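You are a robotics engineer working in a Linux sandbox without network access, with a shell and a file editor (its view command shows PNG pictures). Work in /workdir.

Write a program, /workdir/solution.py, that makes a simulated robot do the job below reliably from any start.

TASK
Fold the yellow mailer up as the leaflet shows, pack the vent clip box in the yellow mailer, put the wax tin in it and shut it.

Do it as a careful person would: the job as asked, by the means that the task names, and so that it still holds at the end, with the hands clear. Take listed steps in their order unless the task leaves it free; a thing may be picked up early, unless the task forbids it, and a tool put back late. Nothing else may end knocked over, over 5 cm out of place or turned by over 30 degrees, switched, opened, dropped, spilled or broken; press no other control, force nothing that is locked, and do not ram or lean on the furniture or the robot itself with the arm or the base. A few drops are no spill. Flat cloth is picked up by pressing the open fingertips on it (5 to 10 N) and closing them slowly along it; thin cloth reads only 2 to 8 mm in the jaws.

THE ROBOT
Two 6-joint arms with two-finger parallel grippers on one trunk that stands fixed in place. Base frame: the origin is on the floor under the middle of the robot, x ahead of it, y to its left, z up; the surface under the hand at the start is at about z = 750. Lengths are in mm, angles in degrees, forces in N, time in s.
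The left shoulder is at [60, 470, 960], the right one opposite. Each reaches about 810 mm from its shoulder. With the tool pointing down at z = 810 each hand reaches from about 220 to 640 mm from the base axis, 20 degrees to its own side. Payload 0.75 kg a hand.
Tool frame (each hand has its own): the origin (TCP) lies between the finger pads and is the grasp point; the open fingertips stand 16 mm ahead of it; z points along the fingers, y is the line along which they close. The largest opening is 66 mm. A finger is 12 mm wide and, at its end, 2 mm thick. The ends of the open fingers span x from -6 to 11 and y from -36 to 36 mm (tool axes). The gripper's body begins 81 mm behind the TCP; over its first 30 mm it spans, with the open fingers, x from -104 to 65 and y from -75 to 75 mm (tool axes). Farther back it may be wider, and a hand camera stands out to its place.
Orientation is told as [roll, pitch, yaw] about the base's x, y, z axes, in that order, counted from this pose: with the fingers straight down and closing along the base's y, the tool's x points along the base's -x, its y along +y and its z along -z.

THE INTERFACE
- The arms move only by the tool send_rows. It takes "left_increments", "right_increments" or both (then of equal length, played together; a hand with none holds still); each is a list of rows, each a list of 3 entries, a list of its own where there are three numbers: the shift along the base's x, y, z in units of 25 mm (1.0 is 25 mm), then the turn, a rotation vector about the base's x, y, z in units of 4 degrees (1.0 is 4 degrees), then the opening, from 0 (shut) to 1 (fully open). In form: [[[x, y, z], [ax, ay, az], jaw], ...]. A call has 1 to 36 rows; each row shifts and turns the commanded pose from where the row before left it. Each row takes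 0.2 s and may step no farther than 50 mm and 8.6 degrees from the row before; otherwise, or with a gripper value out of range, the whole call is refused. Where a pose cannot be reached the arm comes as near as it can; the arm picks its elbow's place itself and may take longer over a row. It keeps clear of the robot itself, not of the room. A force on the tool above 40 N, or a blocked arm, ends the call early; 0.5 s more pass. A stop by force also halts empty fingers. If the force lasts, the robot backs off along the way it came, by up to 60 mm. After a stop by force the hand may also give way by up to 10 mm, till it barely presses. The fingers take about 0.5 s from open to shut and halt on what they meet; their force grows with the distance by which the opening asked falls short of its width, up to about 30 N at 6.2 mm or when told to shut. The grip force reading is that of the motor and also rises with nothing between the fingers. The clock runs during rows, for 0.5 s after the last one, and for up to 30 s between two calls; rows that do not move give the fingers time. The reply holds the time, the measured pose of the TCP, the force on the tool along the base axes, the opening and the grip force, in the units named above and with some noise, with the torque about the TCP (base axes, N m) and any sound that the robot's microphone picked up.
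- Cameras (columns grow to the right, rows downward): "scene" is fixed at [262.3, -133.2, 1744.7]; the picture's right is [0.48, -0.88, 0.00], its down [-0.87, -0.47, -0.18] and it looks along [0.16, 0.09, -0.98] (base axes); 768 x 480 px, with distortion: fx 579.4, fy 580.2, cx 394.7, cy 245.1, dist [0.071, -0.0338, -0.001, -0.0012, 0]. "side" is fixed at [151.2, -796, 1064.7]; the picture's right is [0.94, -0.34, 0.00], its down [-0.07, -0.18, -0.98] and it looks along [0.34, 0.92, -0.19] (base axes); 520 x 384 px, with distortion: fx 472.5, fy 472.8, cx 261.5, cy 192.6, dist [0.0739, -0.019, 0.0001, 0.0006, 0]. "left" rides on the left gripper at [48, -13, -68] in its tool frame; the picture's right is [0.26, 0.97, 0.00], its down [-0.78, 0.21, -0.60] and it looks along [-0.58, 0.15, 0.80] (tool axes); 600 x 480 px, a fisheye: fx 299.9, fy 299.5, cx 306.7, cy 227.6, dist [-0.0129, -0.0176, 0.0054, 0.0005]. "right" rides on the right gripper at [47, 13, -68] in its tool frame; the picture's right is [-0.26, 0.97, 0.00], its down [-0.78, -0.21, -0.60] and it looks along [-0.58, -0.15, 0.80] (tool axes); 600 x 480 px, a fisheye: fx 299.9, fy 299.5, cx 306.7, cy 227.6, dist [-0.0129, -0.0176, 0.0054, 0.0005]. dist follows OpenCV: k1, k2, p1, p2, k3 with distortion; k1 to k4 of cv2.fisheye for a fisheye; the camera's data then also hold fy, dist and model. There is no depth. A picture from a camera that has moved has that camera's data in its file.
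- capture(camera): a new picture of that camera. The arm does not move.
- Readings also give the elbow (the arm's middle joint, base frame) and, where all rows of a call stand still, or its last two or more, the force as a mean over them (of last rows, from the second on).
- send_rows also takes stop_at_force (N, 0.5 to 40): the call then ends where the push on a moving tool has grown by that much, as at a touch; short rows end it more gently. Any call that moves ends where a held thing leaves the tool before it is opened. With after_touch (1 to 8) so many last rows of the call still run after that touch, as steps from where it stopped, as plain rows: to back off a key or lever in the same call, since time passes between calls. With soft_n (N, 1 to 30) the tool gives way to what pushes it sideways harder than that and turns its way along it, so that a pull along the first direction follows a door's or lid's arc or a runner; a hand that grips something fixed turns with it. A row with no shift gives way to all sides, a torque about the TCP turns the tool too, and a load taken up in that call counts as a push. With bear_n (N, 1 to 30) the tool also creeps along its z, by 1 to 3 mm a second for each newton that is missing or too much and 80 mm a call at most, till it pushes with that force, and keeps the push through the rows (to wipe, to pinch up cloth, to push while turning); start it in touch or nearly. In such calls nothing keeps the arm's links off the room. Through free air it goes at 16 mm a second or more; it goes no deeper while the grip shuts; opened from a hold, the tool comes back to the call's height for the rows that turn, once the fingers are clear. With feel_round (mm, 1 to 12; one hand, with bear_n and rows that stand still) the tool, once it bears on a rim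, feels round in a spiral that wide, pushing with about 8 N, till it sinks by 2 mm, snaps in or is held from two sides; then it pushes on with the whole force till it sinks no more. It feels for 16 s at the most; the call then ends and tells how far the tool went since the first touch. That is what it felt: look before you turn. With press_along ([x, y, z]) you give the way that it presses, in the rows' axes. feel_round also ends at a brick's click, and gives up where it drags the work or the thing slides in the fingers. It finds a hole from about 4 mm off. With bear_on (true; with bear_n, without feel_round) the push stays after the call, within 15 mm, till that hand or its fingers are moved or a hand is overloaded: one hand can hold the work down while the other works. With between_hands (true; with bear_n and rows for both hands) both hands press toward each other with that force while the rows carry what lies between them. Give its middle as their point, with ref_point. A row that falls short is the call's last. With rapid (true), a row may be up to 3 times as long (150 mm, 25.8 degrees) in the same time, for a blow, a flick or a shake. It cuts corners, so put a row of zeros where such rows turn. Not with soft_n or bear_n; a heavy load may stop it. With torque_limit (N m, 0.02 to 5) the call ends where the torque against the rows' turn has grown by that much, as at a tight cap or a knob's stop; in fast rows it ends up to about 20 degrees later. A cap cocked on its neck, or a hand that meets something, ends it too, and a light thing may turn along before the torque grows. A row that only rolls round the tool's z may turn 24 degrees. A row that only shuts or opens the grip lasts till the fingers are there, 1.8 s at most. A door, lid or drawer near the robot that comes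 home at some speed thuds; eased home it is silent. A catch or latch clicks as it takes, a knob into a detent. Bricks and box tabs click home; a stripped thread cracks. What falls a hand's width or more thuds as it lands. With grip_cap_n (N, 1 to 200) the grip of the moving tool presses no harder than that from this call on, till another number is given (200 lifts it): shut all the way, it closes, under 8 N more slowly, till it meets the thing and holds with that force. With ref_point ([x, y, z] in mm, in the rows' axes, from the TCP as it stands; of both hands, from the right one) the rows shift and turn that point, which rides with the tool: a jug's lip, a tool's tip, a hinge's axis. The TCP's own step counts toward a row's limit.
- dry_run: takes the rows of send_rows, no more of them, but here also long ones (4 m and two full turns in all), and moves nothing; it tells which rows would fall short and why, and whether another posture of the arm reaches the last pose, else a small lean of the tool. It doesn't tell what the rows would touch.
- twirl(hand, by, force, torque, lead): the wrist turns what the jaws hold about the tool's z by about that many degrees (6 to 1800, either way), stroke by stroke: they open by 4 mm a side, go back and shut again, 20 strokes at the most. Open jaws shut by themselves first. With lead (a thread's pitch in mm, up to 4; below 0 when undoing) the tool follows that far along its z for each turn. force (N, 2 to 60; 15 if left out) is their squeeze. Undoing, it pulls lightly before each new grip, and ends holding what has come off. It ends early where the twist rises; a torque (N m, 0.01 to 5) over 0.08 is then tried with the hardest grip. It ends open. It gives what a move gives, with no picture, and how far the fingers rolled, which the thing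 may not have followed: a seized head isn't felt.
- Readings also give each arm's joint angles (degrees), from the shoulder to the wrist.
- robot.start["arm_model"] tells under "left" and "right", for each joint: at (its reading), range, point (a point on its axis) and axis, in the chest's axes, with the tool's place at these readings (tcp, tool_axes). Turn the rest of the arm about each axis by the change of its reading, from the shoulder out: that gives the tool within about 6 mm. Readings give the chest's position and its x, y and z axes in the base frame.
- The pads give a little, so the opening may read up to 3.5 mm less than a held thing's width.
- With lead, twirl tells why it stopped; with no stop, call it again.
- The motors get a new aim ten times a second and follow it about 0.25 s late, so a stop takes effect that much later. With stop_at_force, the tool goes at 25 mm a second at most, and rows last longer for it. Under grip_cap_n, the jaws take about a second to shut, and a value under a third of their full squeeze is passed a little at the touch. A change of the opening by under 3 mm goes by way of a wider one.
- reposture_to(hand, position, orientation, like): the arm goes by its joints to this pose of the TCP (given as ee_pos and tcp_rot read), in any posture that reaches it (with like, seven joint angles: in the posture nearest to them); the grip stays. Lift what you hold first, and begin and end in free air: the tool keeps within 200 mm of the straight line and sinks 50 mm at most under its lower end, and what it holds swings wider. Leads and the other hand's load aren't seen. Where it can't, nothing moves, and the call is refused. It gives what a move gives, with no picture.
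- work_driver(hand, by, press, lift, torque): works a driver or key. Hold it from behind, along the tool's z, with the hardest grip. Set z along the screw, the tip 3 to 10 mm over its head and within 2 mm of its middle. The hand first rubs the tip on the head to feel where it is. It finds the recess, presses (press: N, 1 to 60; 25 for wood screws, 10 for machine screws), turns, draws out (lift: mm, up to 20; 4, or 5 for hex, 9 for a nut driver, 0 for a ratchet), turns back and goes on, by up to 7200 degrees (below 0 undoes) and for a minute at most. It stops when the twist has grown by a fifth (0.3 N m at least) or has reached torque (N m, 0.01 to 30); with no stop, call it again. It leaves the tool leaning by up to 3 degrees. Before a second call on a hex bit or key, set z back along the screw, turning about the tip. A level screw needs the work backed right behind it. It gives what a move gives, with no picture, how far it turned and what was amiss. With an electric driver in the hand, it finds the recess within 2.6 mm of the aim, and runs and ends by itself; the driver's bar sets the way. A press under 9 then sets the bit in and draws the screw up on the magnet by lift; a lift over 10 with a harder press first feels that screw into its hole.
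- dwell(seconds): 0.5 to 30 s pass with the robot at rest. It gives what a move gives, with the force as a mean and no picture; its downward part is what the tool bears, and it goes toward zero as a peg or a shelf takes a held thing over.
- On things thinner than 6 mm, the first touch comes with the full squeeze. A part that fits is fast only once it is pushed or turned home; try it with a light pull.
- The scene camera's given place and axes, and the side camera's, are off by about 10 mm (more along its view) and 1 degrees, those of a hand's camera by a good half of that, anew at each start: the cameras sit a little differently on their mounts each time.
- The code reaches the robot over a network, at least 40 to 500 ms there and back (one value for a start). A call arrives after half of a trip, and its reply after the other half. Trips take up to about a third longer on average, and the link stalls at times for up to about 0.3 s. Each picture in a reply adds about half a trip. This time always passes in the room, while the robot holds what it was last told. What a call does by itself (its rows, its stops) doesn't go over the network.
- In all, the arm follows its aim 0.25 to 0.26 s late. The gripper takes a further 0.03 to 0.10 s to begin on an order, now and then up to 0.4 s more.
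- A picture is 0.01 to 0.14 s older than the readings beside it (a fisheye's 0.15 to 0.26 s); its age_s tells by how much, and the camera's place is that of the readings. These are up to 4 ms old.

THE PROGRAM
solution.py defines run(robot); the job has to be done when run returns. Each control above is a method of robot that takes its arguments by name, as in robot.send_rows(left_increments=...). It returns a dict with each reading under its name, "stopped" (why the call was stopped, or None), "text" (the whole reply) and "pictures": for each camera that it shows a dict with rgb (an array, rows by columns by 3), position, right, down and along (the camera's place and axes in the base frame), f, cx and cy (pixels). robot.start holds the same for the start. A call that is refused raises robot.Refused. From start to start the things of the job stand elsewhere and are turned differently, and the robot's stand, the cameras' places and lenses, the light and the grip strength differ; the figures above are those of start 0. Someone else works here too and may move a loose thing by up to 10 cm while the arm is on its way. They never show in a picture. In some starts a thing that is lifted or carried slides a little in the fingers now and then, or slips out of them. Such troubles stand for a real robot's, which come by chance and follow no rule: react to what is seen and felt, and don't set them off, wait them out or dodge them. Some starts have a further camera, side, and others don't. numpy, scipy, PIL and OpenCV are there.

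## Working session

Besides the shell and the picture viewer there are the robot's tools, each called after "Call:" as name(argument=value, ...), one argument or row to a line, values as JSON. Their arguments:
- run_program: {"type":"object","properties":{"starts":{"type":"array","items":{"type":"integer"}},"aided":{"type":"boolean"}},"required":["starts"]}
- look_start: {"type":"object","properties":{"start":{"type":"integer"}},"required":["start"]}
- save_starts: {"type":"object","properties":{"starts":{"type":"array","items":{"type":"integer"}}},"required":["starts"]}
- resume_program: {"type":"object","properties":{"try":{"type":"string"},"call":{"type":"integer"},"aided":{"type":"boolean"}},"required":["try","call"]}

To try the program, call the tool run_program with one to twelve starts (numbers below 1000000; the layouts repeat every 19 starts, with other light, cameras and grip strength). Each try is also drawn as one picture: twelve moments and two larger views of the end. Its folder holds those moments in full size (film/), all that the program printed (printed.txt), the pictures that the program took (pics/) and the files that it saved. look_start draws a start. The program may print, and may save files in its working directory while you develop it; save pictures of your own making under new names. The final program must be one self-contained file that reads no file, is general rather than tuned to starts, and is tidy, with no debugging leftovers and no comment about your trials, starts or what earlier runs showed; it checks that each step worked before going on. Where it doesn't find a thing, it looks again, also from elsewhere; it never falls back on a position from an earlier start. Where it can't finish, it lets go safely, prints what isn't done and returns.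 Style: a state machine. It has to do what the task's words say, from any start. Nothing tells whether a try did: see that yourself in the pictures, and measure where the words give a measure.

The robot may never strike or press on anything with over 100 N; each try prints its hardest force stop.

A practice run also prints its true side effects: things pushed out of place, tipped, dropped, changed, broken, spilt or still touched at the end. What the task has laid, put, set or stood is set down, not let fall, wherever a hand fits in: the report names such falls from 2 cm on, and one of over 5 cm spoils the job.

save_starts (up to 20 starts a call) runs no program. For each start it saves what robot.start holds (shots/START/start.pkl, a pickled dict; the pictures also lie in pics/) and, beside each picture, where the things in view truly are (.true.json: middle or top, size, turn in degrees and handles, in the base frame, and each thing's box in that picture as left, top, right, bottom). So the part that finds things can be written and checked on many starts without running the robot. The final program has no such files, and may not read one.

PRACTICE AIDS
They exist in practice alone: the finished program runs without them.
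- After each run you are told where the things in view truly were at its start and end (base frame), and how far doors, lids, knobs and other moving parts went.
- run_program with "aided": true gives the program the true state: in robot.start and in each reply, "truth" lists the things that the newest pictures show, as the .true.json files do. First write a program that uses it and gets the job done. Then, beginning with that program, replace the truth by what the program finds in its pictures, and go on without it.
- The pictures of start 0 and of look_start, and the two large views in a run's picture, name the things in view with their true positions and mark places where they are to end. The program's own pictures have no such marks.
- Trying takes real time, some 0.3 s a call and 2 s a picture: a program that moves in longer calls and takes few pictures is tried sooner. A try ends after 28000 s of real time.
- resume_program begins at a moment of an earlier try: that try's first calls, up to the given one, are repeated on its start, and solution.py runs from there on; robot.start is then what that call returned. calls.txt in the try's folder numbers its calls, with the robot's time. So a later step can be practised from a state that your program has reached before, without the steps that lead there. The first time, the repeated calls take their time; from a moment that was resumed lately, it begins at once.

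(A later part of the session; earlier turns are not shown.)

View /workdir/pics/a.png

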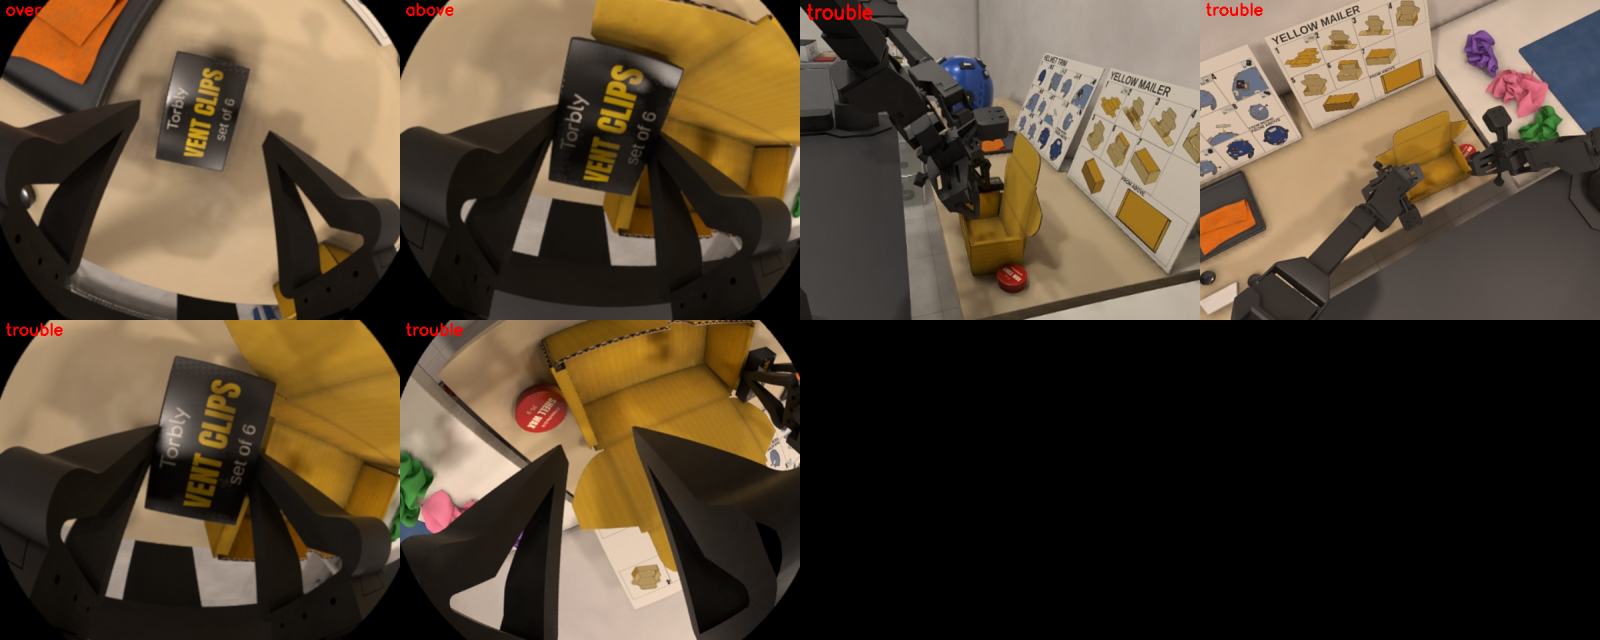

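```bash
cd /workdir; ls; wc -l src/*.py; cat src/fold.py
```

```text
avg.npy
build.py
cal1.pkl
d1.py
d2.py
d3.py
d4.py
d5.py
d6.py
d7.py
d8.py
d9.py
dev.py
exp1.py
exp10.py
exp11.py
exp12.py
exp13.py
exp14.py
exp15.py
exp16.py
exp17.py
exp18.py
exp19.py
exp2.py
exp20.py
exp21.py
exp22.py
exp23.py
exp24.py
exp3.py
exp4.py
exp5.py
exp6.py
exp7.py
exp8.py
exp9.py
geom.py
last.sh
pics
post.py
runs
shots
show.py
solution.py
src
start0
t1.py
t10.py
t11.py
t12.py
t2.py
t3.py
t4.py
t5.py
t6.py
t7.py
t8.py
t9.py
  197 src/calib.py
  106 src/dev_head.py
  265 src/fold.py
  114 src/geo.py
   42 src/job0.py
   80 src/kin.py
   54 src/model.py
  173 src/motion.py
   78 src/moves.py
 1109 total


NO_PUSH = (0, 0, 0)


def crease_force(angle, rest, length, r):
    """The force (N) that holds a crease of this length at this angle, r mm from it."""
    return min(angle - rest, 0.5 * angle) * length * 0.022 / r


def pinching(angle):
    """The front wall, standing at this angle, between the fingers."""
    return tip_at(on_front(angle, 30, -35, 0), turn(Y, angle - 90) @ leaning(18, 0), -Y)


def on_ears(wall, ear):
    """Pose and gap with which the fingers lie across the top edges of both ears."""
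    u, v, z = behind('right back ear', {'back': wall, 'right back ear': ear}, HALF_DEPTH + 46.2, -EAR_HINGE - 34, 0)
    return poking((0, v, z), 66, 0) @ pose(None, (-8, 0, 15)), 2 * (u - 7.5)


def astride(z, v=-89, out=0):
    """A side wall between the fingers."""
    return tip_at((12 - z / 2, v, z), slanted(29, out), -X)


def on_strip(v):
    """Both fingertips on top of a side wall."""
    return pressing(-11, v, 61, 30, 0)


def at_wing(angle, toward, gap, back=88, e=32):
    """The near fingertip behind a lid wing; the far finger passes behind the lid."""
    angles = {'back': back, 'right wing': angle}
    point = behind('right wing', angles, LID_HINGE + 50, -WING_HINGE - e, 2.2)
    return poking(point, 66, toward, 0, gap / 2 + 0.7)


def at_tuck(lid, tuck, lean, d, back=88, v=-10, off=3.0):
    """The shut fingertips on the tuck's outside, d mm from its crease; the hand leans toward the robot."""
    point = behind('tuck', {'back': back, 'lid': lid, 'tuck': tuck}, TUCK_HINGE + d, v, off)
    shaft = turn(Y, -lean) @ leaning(20 - lean / 3, 0)
    return tip_at(point, shaft, -Y)


def packing(point, along):
    """The fingertips at this point, the hand leaning back from the way that its camera faces."""
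    return tip_at(point, Z * cos(17) - np.asarray(along) * sin(17), along)


class Folding(Job):
    def path(self, arm):
        return Path(arm, self.frame)

    def press(self, arm, local, force):
        self.body.send(self.path(arm).to(local, push=(0, 0, -force), speed=5).wait(1))

    def raise_front(self):
        body, L, R, path = self.body, self.left, self.right, self.path
        v, hold = -35, pressing(12, -25, 2, 36, 10)
        body.move(path(L).to(lifted(hold, 60), gap=50).to(lifted(hold, 12)),
                  path(R).to(hooking((-109, v, 70), 12, 8), gap=FULL_GAP).to(hooking((-109, v, 20), 12, 8)), within=1.5)
        self.press(L, hold, 14)
        body.move(path(R).to(hooking((-109, v, 3), 12, 8), speed=6).to(hooking((-107, v, -8), 13, 8), speed=4))
        lift = path(R).to(hooking((-100, v, -7), 15, 8), speed=2).wait(1)
        lift.to(hooking((-97, v, 2), 17, 8), speed=3).to(hooking((-93, v, 12), 20, 10), speed=3)
        for angle, back, out in ((30, 25, 12), (45, 30, 14), (60, 28, 15), (80, 24, 15)):
            lift.to(hooking(on_front(angle, 47, v), back, out), speed=5,
                    push=crease_force(angle, 0, 180, 55) * np.array((sin(angle), 0, cos(angle))))
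        body.send(lift.wait(2))
        self.see('front up', 'right', a=R, y=33)
        body.move(path(R).to(hooking((-100, v, 30), 25, 15), push=NO_PUSH, speed=8))

    def crease_back(self):
        body, L, R, path = self.body, self.left, self.right, self.path
        v, hold = -40, pressing(85, -35, 2, 38, 40)
        body.move(path(L).by((0, 0, 25), push=NO_PUSH, speed=8).to(lifted(hold, 25), gap=20).to(lifted(hold, 10)),
                  path(R).to(hooking((-100, v, 18), 22, 12), speed=10), within=1.5)
        self.press(L, hold, 16)

        def tilting(angle):
            share = min(1, angle / 30)
            point = np.array((-86, v, 18)) * (1 - share) + share * np.array((-71, v, 33))
            return hooking(apply(about((HALF_DEPTH, 0, 0), Y, angle), point), 30 - angle / 4, 12 + angle / 8)

        lift = path(R)
        for angle in range(0, 76, 5):
            lift.to(tilting(angle), push=np.array((sin(angle + 20), 0, cos(angle + 20))) * (1 + angle / 40), speed=8)
        body.send(lift.wait(25))
        self.see('tilted', 'right', 'side', a=R, y=33)
        body.send(path(R).through([tilting(angle) for angle in (65, 55, 45)], push=NO_PUSH, speed=10).by((-15, 0, 45)))
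        body.move(path(R).to(hooking((-60, -90, 170), 15, 15)), path(L).by((0, 0, 30), push=NO_PUSH, speed=6))

    def lay_floor(self, tilt):
        body, L, path = self.body, self.left, self.path
        hold = pressing(0, -162, 2, 36, 0)

        def riding(angle):
            return pose(None, (76 - 76 * cos(angle), 0, 76 * sin(angle))) @ hold

        body.move(path(L).by((30, -60, 60)).to(lifted(riding(tilt), 60), gap=62).to(riding(tilt + 10)))
        body.send(path(L).through([riding(angle) for angle in np.linspace(tilt + 5, 5, 8)], speed=8))
        self.press(L, hold, 20)

    def overfold_front(self):
        body, R, path = self.body, self.right, self.path
        v = 30
        body.move(path(R).to(hooking((-108, v, 80), 20, 10)).to(hooking((-105, v, 18), 20, 10), speed=12))
        push = path(R)
        for angle, r, back in ((30, 48, 25), (45, 46, 30), (60, 47, 28), (80, 50, 24), (100, 50, 20), (120, 50, 18), (130, 50, 18), (140, 50, 18)):
            push.to(hooking(on_front(angle, r, v), back, 10), speed=6,
                    push=crease_force(angle, 30, 180, 52) * np.array((sin(angle), 0, cos(angle))))
        body.send(push.wait(2))
        self.see('f140', 'right.', a=R, y=33)
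        self.body.robot.dwell(seconds=7)
        body.move(path(R).through([hooking(on_front(angle, 50, v), 18, 10) for angle in (120, 100, 80, 70)], push=NO_PUSH, speed=12).by((0, 0, 50)))

    def overfold_back(self):
        body, R, path = self.body, self.right, self.path
        entry = poking(on_back(self.angles['back'], 148, -58, 28), 70, 5, -40)
        outside = pose(None, (0, -85, 0)) @ entry
        body.move(path(R).to(pose(None, (-90, -20, 70)) @ outside, gap=0).to(outside).to(entry, speed=15))
        self.see('entry', 'right', a=R)
        push = path(R)
        for angle, r, v, tilt, toward, roll in ((45, 146, -58, 70, 8, -40), (55, 140, -58, 68, 20, -38), (70, 110, -58, 62, 36, -35), (88, 70, -58, 52, 42, -30), (105, 54, -55, 42, 40, -22),
                                                (120, 52, -55, 35, 35, -10), (130, 52, -55, 32, 32, -5), (140, 52, -55, 30, 30, 0)):
            push.to(poking(on_back(angle, r, v, 3), tilt, toward, roll), speed=6,
                    push=crease_force(angle, 40, 180, r) * np.array((-sin(angle), 0, cos(angle))))
            if angle in(70,105): body.send(push); self.see('b%d'%angle,'right','side',a=R); push=path(R)
        body.send(push.wait(2))
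        self.see('b140', 'right', 'side', a=R)
        self.body.robot.dwell(seconds=7)
        back = path(R)
        for angle, tilt, toward in ((120, 35, 35), (100, 45, 40), (85, 50, 42), (72, 55, 42)):
            back.to(poking(on_back(angle, 52, -60, 3), tilt, toward, -20), push=NO_PUSH, speed=12)
        body.move(back.by((10, -100, 20)))

    def hold_flap(self, arm):
        hold = pressing(0, -162, 2, 36, 0)
        self.body.move(self.path(arm).to(lifted(pose(None, (0, -30, 0)) @ hold, 60), gap=62).to(lifted(hold, 12)))
        self.press(arm, hold, 18)

    def fold_ear(self, arm, wall):
        body, path = self.body, self.path
        ear, way, rest = 'right %s ear' % wall, (-1 if wall == 'front' else 1), self.angles[wall]

        def at(angle, e=32, off=2.5, flex=0):
            angles = {wall: rest + flex, ear: angle}
            return poking(behind(ear, angles, way * (HALF_DEPTH + 18), -EAR_HINGE - e, off), 52, 0), inward(ear, angles)

        body.move(path(arm).to(lifted(at(0, 70, 22)[0], 10), gap=0, speed=20).to(at(0, 30, 22)[0], speed=12))
        push = path(arm)
        for angle in (0, 20, 40, 60, 80, 100, 115, 130, 142):
            force = crease_force(angle, 0, 53, 32)
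            place, normal = at(angle, flex=8 * min(1, angle / 60))
            push.to(place, push=force * normal, speed=6)
        body.send(push.wait(2))
        self.see(wall + ' ear', arm.hand, a=arm)
        body.robot.dwell(seconds=7)
        body.move(path(arm).through([at(angle, flex=4)[0] for angle in (120, 100, 80)], push=NO_PUSH, speed=10).by((0, -55, 8)))

    def pinch_front(self, arm):
        body, path, pinch = self.body, self.path, pinching(self.angles['front'])
        body.move(path(arm).to(backed(pinch, 75), gap=30).to(backed(pinch, 38), speed=15), within=1.5)
        body.move(path(arm).to(pinch, speed=10))
        body.send(path(arm).to(gap=0, rows=3).wait(2))

    def get_under_flap(self, arm, holder):
        body, path, pinch = self.body, self.path, pinching(self.angles['front'])
        under = tip_at((-12, -202, 9), slanted(-5, 48), -X)
        body.move(path(arm).to(pose(None, (0, -50, 50)) @ under, gap=0).to(pose(None, (0, -32, 0)) @ under),
                  path(holder).to(lifted(pinch, 34), speed=6))
        self.see('lifted', 'side', a=arm)
        body.move(path(arm).to(under, speed=8))
        body.send(path(holder).to(pinch, speed=6).wait(1))
        self.see('under', arm.hand+'.', a=arm)

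    def clamp_ears(self, arm):
        body, path, angles = self.body, self.path, self.angles
        wall = (angles['front'] + angles['back']) / 2
        ear = (angles[arm.hand + ' front ear'] + angles[arm.hand + ' back ear']) / 2
        place, gap = on_ears(wall, ear)
        body.move(path(arm).to(lifted(place, 50), gap=gap).to(lifted(place, 10), speed=12), within=1.5)
        self.see('over', arm.hand, a=arm)
        clamp = path(arm).to(place, speed=4).to(push=(0, 0, -6), rows=2)
        for t in np.linspace(0.1, 1, 10):
            place, gap = on_ears(wall + (94 - wall) * t, ear + (104 - ear) * t)
            clamp.to(place, gap=gap, push=(0, 0, -6 - 6 * t))
        place, gap = on_ears(89, 104)
        body.send(clamp.wait(2).to(place, gap=gap, push=(0, 0, -9), rows=3).wait(2))
        self.see('clamped', arm.hand, a=arm)

    def roll_side(self, arm):
        body, path = self.body, self.path
        roll = path(arm)
        for outer, inner, s, tilt, back, gap in ((20, 4, 42, 48, -5, 0), (35, 8, 42, 48, -3, 0), (52, 14, 42, 46, 0, 10), (70, 24, 42, 42, 4, 35), (84, 36, 42, 36, 9, 54),
                                              (88, 47, 42, 28, 14, 54), (90, 60, 43, 18, 21, 48), (90, 72, 46, 10, 27, 40)):
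            angles = {'right outer': outer, 'right top': inner, 'right inner': inner}
            point = behind('right inner', angles, -10 + inner / 8, -INNER_HINGE - s, 2.5)
            roll.to(tip_at(point, slanted(back, tilt), -X, gap / 2 + 0.7), gap=gap, speed=7)
            if inner in (14, 36, 72):
                body.send(roll.wait(1)); self.see('%d %d' % (outer, inner), arm.hand, a=arm, y=-arm.side*gap/2); roll = path(arm)

        body.send(path(arm).to(astride(17, -79, 3), gap=40, speed=4).to(astride(23), gap=12, rows=8).wait(2))
        self.see('in', arm.hand, a=arm)
        body.send(path(arm).to(gap=6).wait(2).to(astride(18), push=(0, 0, -14), rows=5).wait(2))
        self.see('down', arm.hand, a=arm)

    def leave_side(self, arm):
        self.body.move(self.path(arm).to(astride(23), push=NO_PUSH, rows=3).to(gap=30, rows=2).to(astride(50, -89, 6), speed=12).to(astride(80, -91, 14), speed=12))

    def get_under_second(self, arm, holder):
        body, path = self.body, self.path
        grip = inverse(path(holder).frame) @ holder.tool @ path(holder).flip
        under = tip_at((-12, -202, 9), slanted(-5, 48), -X)
        edge = (0, -HALF_WIDTH - CARD / 2, 0)
        body.move(path(arm).to(lifted(backed(path(arm).here, 45), 20), push=NO_PUSH, speed=8).to(pose(None, (0, -50, 50)) @ under, gap=0).to(pose(None, (0, -32, 0)) @ under),
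                  path(holder).to(grip, push=NO_PUSH, gap=0).wait(12).to(lifted(about(edge, X, 11) @ grip, 8), speed=3))
        self.see('lifted', 'side', a=arm)
        body.move(path(arm).to(under, speed=8))
        body.send(path(holder).to(about(grip[:3, 3] + TIP * grip[:3, 2], X, -4) @ grip, speed=3).to(push=(0, 0, -7), rows=2).wait(1))
        self.see('under', arm.hand, a=arm)

    def pack(self, arm, place, along, width, v):
        """Carry the thing at this place, lying along this line, into the mailer."""
        body, path = self.body, self.path
        options = [packing(np.r_[place, TABLE + 7], way) for way in along]
        goal = usual_joints(arm.hand, path(arm).to(packing((3, v, 40), X)).end)
        pick = min(options, key=lambda p: np.abs(usual_joints(arm.hand, p) - goal)[3:].sum())
        print('pick', usual_joints(arm.hand, pick), goal)
        body.move(Path(arm).by((0, 0, 60)).swing(lifted(pick, 140), gap=FULL_GAP).to(lifted(pick, 35)), within=1.5)
        self.see('over', arm.hand, a=arm)
        body.move(Path(arm).to(pick, speed=8))
        body.send(Path(arm).to(gap=0, rows=4).wait(2))
        self.see('held', arm.hand+'.', a=arm)
        put = packing((3, v, CARD + 8), X)
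        body.move(Path(arm).by((0, 0, 120), speed=15))
        body.move(path(arm).swing(pose(None, (-25, -40, 125)) @ put).to(lifted(put, 75)), within=1.5)
        self.see('above', arm.hand, a=arm)
        body.move(path(arm).to(lifted(put, 10), speed=8), within=1.5)
        body.send(path(arm).to(put, push=(0, 0, -2), speed=3).wait(1).to(gap=width + 5, push=NO_PUSH).wait(3))
        self.see('put', arm.hand, a=arm)
        body.move(path(arm).to(lifted(put, 75), speed=10).by((-25, -60, 50)))

    def hold_strip(self, arm, v=-88):
        hold = on_strip(v)
        self.body.move(self.path(arm).swing(pose(None, (-10, -25, 60)) @ hold, gap=46).to(lifted(hold, 10), speed=12), within=1.5)
        self.press(arm, hold, 18)

    def fold_wing(self, arm):
        body, path = self.body, self.path
        start = at_wing(0, 42, 10)
        body.move(path(arm).swing(pose(None, (-10, -100, 15)) @ start, gap=10).by((35, 30, 0)).to(pose(None, (14, 0, 0)) @ start, speed=12), within=2)
        self.see('behind', arm.hand, a=arm)
        fold = path(arm)
        for angle, toward, gap in ((0, 42, 10), (30, 35, 14), (60, 25, 33), (90, 14, 42), (120, 8, 36), (140, 6, 27), (152, 5, 17)):
            fold.to(at_wing(angle, toward, gap), gap=gap, speed=6)
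            if angle == 90: body.send(fold.wait(1)); self.see('w90', arm.hand, a=arm); fold = path(arm)
        body.send(fold.wait(2))
        self.see('w152', arm.hand, a=arm)
        body.robot.dwell(seconds=7)
        back = path(arm)
        for angle, toward, gap in ((140, 6, 28), (120, 8, 38), (90, 10, 46), (70, 10, 50)):
            back.to(at_wing(angle, toward, gap), gap=gap, speed=10)
        body.move(back.by((0, -50, 15)))
```

```bash
cd /workdir; cat src/motion.py src/model.py src/moves.py src/geo.py
```

```text
# ---------------------------------------------------------------- moving the arms

FULL_GAP = 66.0
SAG = np.array([0, 0.148, 0.125, 0.5, 0.45, 0.3])          # degrees per N m of weight
PLAY = np.array([0.15, 0.19, 0.15, 0.14, 0.17, 0.08])      # degrees a joint trails by friction
PLAY_BY_LOAD = np.array([0, 0.078, 0.07, 0.1, 0.2, 0])
STIFFNESS = np.array([1.5, 4.6, 4.0, 0.5, 1.5, 0.5])       # N m per degree


class Trouble(Exception):
    """A step could not be done."""


class Arm:
    """One arm: its true pose from the readings, and commands that make up for sag and friction."""

    def __init__(self, hand, reply):
        self.hand = hand
        self.side = SIDE[hand]
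        self.bias = np.zeros(6)
        self.mount = NOMINAL_MOUNT[hand]
        self.gap = FULL_GAP
        self.read(reply)
        self.reset()

    def read(self, reply):
        near = np.delete(np.array(reply[self.hand + '_joint angles'], float), 2)
        self.q = solve_joints(self.hand, reading_pose(reply, self.hand), near)
        self.width = reply[self.hand + '_width']
        self.grip = reply[self.hand + '_grasp_force']
        self.force = np.array(reply[self.hand + '_ft_force'], float)

    def reset(self):
        self.goal = self.q.copy()
        self.trail = np.zeros(6)
        self.push = np.zeros(3)
        self.sent = self.command(self.q, self.trail, self.push)

    @property
    def tool(self):
        return tool_pose(self.hand, self.q + self.bias)

    @property
    def aim(self):
        return tool_pose(self.hand, self.goal + self.bias)

    def command(self, q, trail, push):
        weight = weight_torques(self.hand, q)
        torque = jacobian(self.hand, q)[:3].T @ push * (0.18 / math.pi)
        return q + SAG * weight + trail * (PLAY + PLAY_BY_LOAD * np.abs(weight)) + torque / STIFFNESS

    def rows(self, steps, free):
        """Rows for steps of (true pose, gap in mm, push in N)."""
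        rows = []
        last = self.q if free else self.goal
        before = tool_pose(self.hand, self.sent)
        for target, self.gap, self.push in steps:
            self.goal = solve_joints(self.hand, target, self.goal + self.bias) - self.bias
            self.trail = np.clip(self.trail + (self.goal - last) / 0.12, -1, 1)
            last = self.goal
            self.sent = self.command(self.goal, self.trail, self.push)
            after = tool_pose(self.hand, self.sent)
            rows.append([((after[:3, 3] - before[:3, 3]) / 25).tolist(),
                         (to_rotvec(after[:3, :3] @ before[:3, :3].T) / 4).tolist(),
                         float(np.clip(self.gap / FULL_GAP, 0, 1))])
            before = after
        return rows

    def learn(self):
        """After a move through free air, what is left of the error is put down to the command."""
        self.sent = self.sent + 0.7 * (self.q - self.goal)


class Path:
    """Steps for one arm, one for each row, built up from where the arm was last sent.

    With a frame, poses and pushes are given in it, written for the right hand and mirrored for the left.
    """

    def __init__(self, arm, frame=None):
        self.arm = arm
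        self.flip = MIRROR if frame is not None and arm.side > 0 else np.eye(4)
        self.frame = np.eye(4) if frame is None else frame @ self.flip
        self.end, self.gap, self.push = arm.aim, arm.gap, arm.push
        self.steps = []

    @property
    def here(self):
        return inverse(self.frame) @ self.end @ self.flip

    def to(self, target=None, gap=None, push=None, speed=25.0, rows=1):
        target = self.end if target is None else self.frame @ target @ self.flip
        gap = self.gap if gap is None else gap
        push = self.push if push is None else self.frame[:3, :3] @ np.asarray(push, float)
        length = np.linalg.norm(target[:3, 3] - self.end[:3, 3])
        angle = np.linalg.norm(to_rotvec(target[:3, :3] @ self.end[:3, :3].T))
        count = max(rows, math.ceil(length / speed), math.ceil(angle / min(5.5, 1.0 + speed / 2)))
        for k in range(1, count + 1):
            t = k / count
            self.steps.append((between(self.end, target, t), self.gap + (gap - self.gap) * t,
                               self.push + (push - self.push) * t))
        self.end, self.gap, self.push = target, gap, push
        return self

    def swing(self, target, gap=None):
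        """Go to a pose joint by joint, so that the wrist turns the way that its range allows."""
        hand = self.arm.hand
        first, last = usual_joints(hand, self.end), usual_joints(hand, self.frame @ target @ self.flip)
        poses = [tool_pose(hand, q) for q in np.linspace(first, last, int(np.abs(last - first).max() / 5) + 2)[1:]]
        self.to(gap=gap, push=(0, 0, 0))
        return self.through([inverse(self.frame) @ p @ self.flip for p in poses])

    def by(self, shift, **options):
        return self.to(pose(None, shift) @ self.here, **options)

    def through(self, targets, **options):
        for target in targets:
            self.to(target, **options)
        return self

    def wait(self, rows):
        self.steps += [(self.end, self.gap, self.push)] * rows
        return self


class Body:
    """The robot's two arms and its cameras."""

    def __init__(self, robot):
        self.robot = robot
        self.arms = {hand: Arm(hand, robot.start) for hand in HANDS}
        self.cameras = list(robot.start['pictures'])
        self.heard = ''

    def send(self, *paths, free=False):
        """Play the paths together. Free paths touch nothing, so their errors can be learnt from."""
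        count = max(len(path.steps) for path in paths)
        for path in paths:
            path.wait(count - len(path.steps))
        self.heard = ''
        first = 0
        while first < count:
            reply = self.robot.send_rows(**{
                path.arm.hand + '_increments': path.arm.rows(path.steps[first:first + 36], free and first == 0)
                for path in paths})
            self.heard += reply['text']
            for arm in self.arms.values():
                arm.read(reply)
            short = max(map(float, re.findall(r'short by ([\d.]+) mm', reply['text'])), default=0.0)
            if reply['stopped'] or short > 6:
                for path in paths:
                    path.arm.reset()
                if 'left the tool' not in (reply['stopped'] or ''):
                    raise Trouble('a move ended early (%s)' % (reply['stopped'] or 'out of reach'))
                first += int(re.search(r'row (\d+)', reply['stopped']).group(1))
            else:
                first += 36
        if free:
            for path in paths:
                path.arm.learn()

    def move(self, *paths, within=None):
        """Move through free air, and if asked settle to within so many mm."""
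        self.send(*(path.wait(1) for path in paths), free=True)
        for _ in range(3 if within else 0):
            late = [p.arm for p in paths if np.linalg.norm(p.arm.tool[:3, 3] - p.arm.aim[:3, 3]) > within]
            if late:
                self.send(*(Path(arm).wait(2) for arm in late), free=True)

    def picture(self, camera):
        return self.robot.capture(camera=camera)['pictures'][camera]


# ---------------------------------------------------------------- the mailer as hinged panels

HALF_DEPTH, HALF_WIDTH, WALL = 46.5, 93.2, 59.2
EAR_HINGE, WING_HINGE = 90.0, 82.0
LID_HINGE, TUCK_HINGE = HALF_DEPTH + WALL, 195.4
TOP_HINGE, INNER_HINGE = 152.3, 159.1


def mirrored(half):
    """A whole outline from its left half."""
    return list(half) + [(u, -v) for u, v in reversed(half)]


def make_panels():
    """For each panel: its parent, a point of its crease, the crease's axis and the outline, all in the flat blank."""
    panels = {
        'floor': (None, (0, 0), Z, mirrored([(-HALF_DEPTH, HALF_WIDTH), (HALF_DEPTH, HALF_WIDTH)])),
        'front': ('floor', (-HALF_DEPTH, 0), Y,
                  mirrored([(-95, 2), (-100, 8.8), (-105.1, 10), (-105.1, EAR_HINGE), (-HALF_DEPTH, EAR_HINGE)])),
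        'back': ('floor', (HALF_DEPTH, 0), -Y, mirrored([(HALF_DEPTH, EAR_HINGE), (LID_HINGE, EAR_HINGE)])),
        'lid': ('back', (LID_HINGE, 0), -Y, mirrored([(LID_HINGE, WING_HINGE), (TUCK_HINGE, WING_HINGE)])),
        'tuck': ('lid', (TUCK_HINGE, 0), -Y,
                 mirrored([(TUCK_HINGE, 76.7), (234, 76.7), (242, 74.6), (247.4, 69), (249.4, 61)]))}
    ear = [(50.5, EAR_HINGE), (50.5, 128.7), (54, 132), (87.7, 132), (103, 107.5), (103.5, EAR_HINGE)]
    for hand, s in SIDE.items():
        for name, parent, crease, outline in (
                ('front ear', 'front', EAR_HINGE, [(-u, v) for u, v in ear]),
                ('back ear', 'back', EAR_HINGE, ear),
                ('outer', 'floor', HALF_WIDTH,
                 [(-47.7, HALF_WIDTH), (-47.7, TOP_HINGE), (47.7, TOP_HINGE), (47.7, HALF_WIDTH)]),
                ('top', hand + ' outer', TOP_HINGE,
                 [(-44, TOP_HINGE), (-43.7, INNER_HINGE), (43.7, INNER_HINGE), (44, TOP_HINGE)]),
                ('inner', hand + ' top', INNER_HINGE,
                 [(-43.7, INNER_HINGE), (-41, 216.2), (41, 216.2), (43.7, INNER_HINGE)]),
                ('wing', 'lid', WING_HINGE, [(109.4, WING_HINGE), (112.3, 93.6), (118.9, 105.1), (134, 121.5),
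                                             (146.8, 132), (171.7, 132), (188.9, WING_HINGE)])):
            panels[hand + ' ' + name] = (parent, (0, s * crease), s * X, [(u, s * v) for u, v in outline])
    return {name: (parent, np.r_[point, CARD / 2], axis, np.array(outline, float))
            for name, (parent, point, axis, outline) in panels.items()}


PANELS = make_panels()
CREASES = [name for name in PANELS if name != 'floor']


def panel_poses(angles):
    """For each panel, the motion from its place in the flat blank to its place at these crease angles."""
    poses = {'floor': np.eye(4)}
    for name in CREASES:
        parent, point, axis, _ = PANELS[name]
        poses[name] = poses[parent] @ about(point, axis, angles.get(name, 0.0))
    return poses


# ---------------------------------------------------------------- tool poses in the mailer's frame

MIRROR = np.diag([1.0, -1.0, 1.0, 1.0])


def sin(degrees):
    return math.sin(math.radians(degrees))


def cos(degrees):
    return math.cos(math.radians(degrees))


def leaning(tilt, toward=0.0):
    """The way from the fingertips to the wrist: tilt off upright, toward 0 = to the right, 90 = away from the robot."""
    return np.array([sin(tilt) * sin(toward), -sin(tilt) * cos(toward), cos(tilt)])


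def tip_at(point, shaft, camera_side, y=0.0):
    """The right hand's pose with the point y of the line between its fingertips at this place."""
    return pose(facing(-np.asarray(shaft, float), camera_side), point) @ pose(None, (-FINGER_X, -y, -TIP))


def for_side(side, local):
    """A pose written for the right hand, for the hand on this side."""
    return local if side < 0 else MIRROR @ local @ MIRROR


def pressing(u, v, z, tilt, toward):
    """Both fingertips level at height z, the hand leaning outward."""
    shaft = leaning(tilt, toward)
    return tip_at((u, v, z + 5 * sin(tilt)), shaft, shaft * (1, 1, 0))


def slanted(back, out):
    """The way from the fingertips to the wrist, leaning by these angles toward the robot and outward."""
    return unit((-math.tan(math.radians(back)), -math.tan(math.radians(out)), 1))


def on_front(angle, r, v, off=2.0):
    """A point r up the front wall and off outside its middle plane."""
    return np.array([-HALF_DEPTH - r * cos(angle) - off * sin(angle), v, CARD / 2 + r * sin(angle) - off * cos(angle)])


def lifted(local, height):
    return pose(None, (0, 0, height)) @ local


def on_back(angle, r, v, off=2.0):
    return on_front(angle, r, v, off) * (-1, 1, 1)


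def poking(point, tilt, toward, roll=0.0, y=0.0):
    """The fingertips at this point, the hand leaning outward with its camera underneath, then rolled."""
    shaft = leaning(tilt, toward)
    return tip_at(point, shaft, turn(shaft, roll) @ leaning(90, toward), y)


def hooking(point, back, out):
    """The near finger's tip at this point, the open hand closing along the mailer's depth."""
    return tip_at(point, slanted(back, out), -Y, FULL_GAP / 2)


def backed(local, distance):
    """A tool pose drawn back along its fingers."""
    return local @ pose(None, (0, 0, -distance))


def behind(panel, angles, u, v, off=2.0):
    """The point that lies off mm behind a panel's middle plane, at (u, v) of the flat blank."""
    return apply(panel_poses(angles)[panel], (u, v, CARD / 2 - off))


def inward(panel, angles):
    """The way in which a panel is pushed to fold it."""
    return panel_poses(angles)[panel][:3, 2]
import math
import re

import cv2
import numpy as np
from scipy.optimize import least_squares
from scipy.spatial.transform import Rotation as Rot

HANDS = ('left', 'right')
SIDE = {'left': 1.0, 'right': -1.0}
X, Y, Z = np.eye(3)
DOWN = np.diag([-1.0, 1.0, -1.0])
TIP = 16.0


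def unit(v):
    v = np.asarray(v, float)
    return v / np.linalg.norm(v)


def turn(axis, degrees):
    """Rotation matrix about a unit axis."""
    return cv2.Rodrigues(np.asarray(axis, float) * math.radians(degrees))[0]


def from_rotvec(degrees):
    return cv2.Rodrigues(np.radians(np.asarray(degrees, float)))[0]


def to_rotvec(matrix):
    return Rot.from_matrix(matrix).as_rotvec(degrees=True)


def pose(rotation=None, position=(0, 0, 0)):
    t = np.eye(4)
    if rotation is not None:
        t[:3, :3] = rotation
    t[:3, 3] = position
    return t


def inverse(t):
    return pose(t[:3, :3].T, -t[:3, :3].T @ t[:3, 3])


def apply(t, points):
    return np.asarray(points, float) @ t[:3, :3].T + t[:3, 3]


def about(point, axis, degrees):
    """The motion that turns about the line through point along axis."""
    r = turn(axis, degrees)
    point = np.asarray(point, float)
    return pose(r, point - r @ point)


def from_rpy(rpy):
    return Rot.from_euler('xyz', rpy, degrees=True).as_matrix() @ DOWN


def to_rpy(rotation):
    return Rot.from_matrix(rotation @ DOWN).as_euler('xyz', degrees=True)


def reading_pose(reply, hand):
    return pose(from_rpy(reply[hand + '_tcp_rot']), reply[hand + '_ee_pos'])


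class Lens:
    """Maps between rays in a camera's frame (right, down, along) and pixels."""

    def __init__(self, picture):
        self.f = np.array([picture['f'], picture.get('fy', picture['f'])], float)
        self.c = np.array([picture['cx'], picture['cy']], float)
        self.fisheye = picture.get('model') == 'fisheye'
        self.dist = np.array(picture.get('dist', np.zeros(5)), float)

    def project(self, points):
        p = np.asarray(points, float)
        k = self.dist
        if self.fisheye:
            r = np.maximum(np.hypot(p[..., 0], p[..., 1]), 1e-9)
            th = np.arctan2(r, p[..., 2])
            t2 = np.minimum(th * th, 2.4)
            scale = th * (1 + t2 * (k[0] + t2 * (k[1] + t2 * (k[2] + t2 * k[3])))) / r
            return p[..., :2] * scale[..., None] * self.f + self.c
        z = np.maximum(p[..., 2], 1e-3)
        x, y = p[..., 0] / z, p[..., 1] / z
        r2 = np.minimum(x * x + y * y, 1.5)
        g = 1 + r2 * (k[0] + r2 * (k[1] + r2 * k[4]))
        xd = x * g + 2 * k[2] * x * y + k[3] * (r2 + 2 * x * x)
        yd = y * g + k[2] * (r2 + 2 * y * y) + 2 * k[3] * x * y
        return np.stack([xd, yd], -1) * self.f + self.c

    def rays(self, pixels):
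        d = (np.asarray(pixels, float) - self.c) / self.f
        k = self.dist
        if self.fisheye:
            rd = np.maximum(np.linalg.norm(d, axis=-1), 1e-9)
            th = rd.copy()
            for _ in range(8):
                t2 = th * th
                th = rd / (1 + t2 * (k[0] + t2 * (k[1] + t2 * (k[2] + t2 * k[3]))))
            return np.concatenate([d * (np.sin(th) / rd)[..., None], np.cos(th)[..., None]], -1)
        p = np.concatenate([d, np.ones(d.shape[:-1] + (1,))], -1)
        for _ in range(8):
            p[..., :2] += d - (self.project(p) - self.c) / self.f
        return p / np.linalg.norm(p, axis=-1, keepdims=True)


def camera_pose(picture):
    axes = np.array([picture['right'], picture['down'], picture['along']], float).T
    u, _, vt = np.linalg.svd(axes)
    return pose(u @ vt, picture['position'])
```

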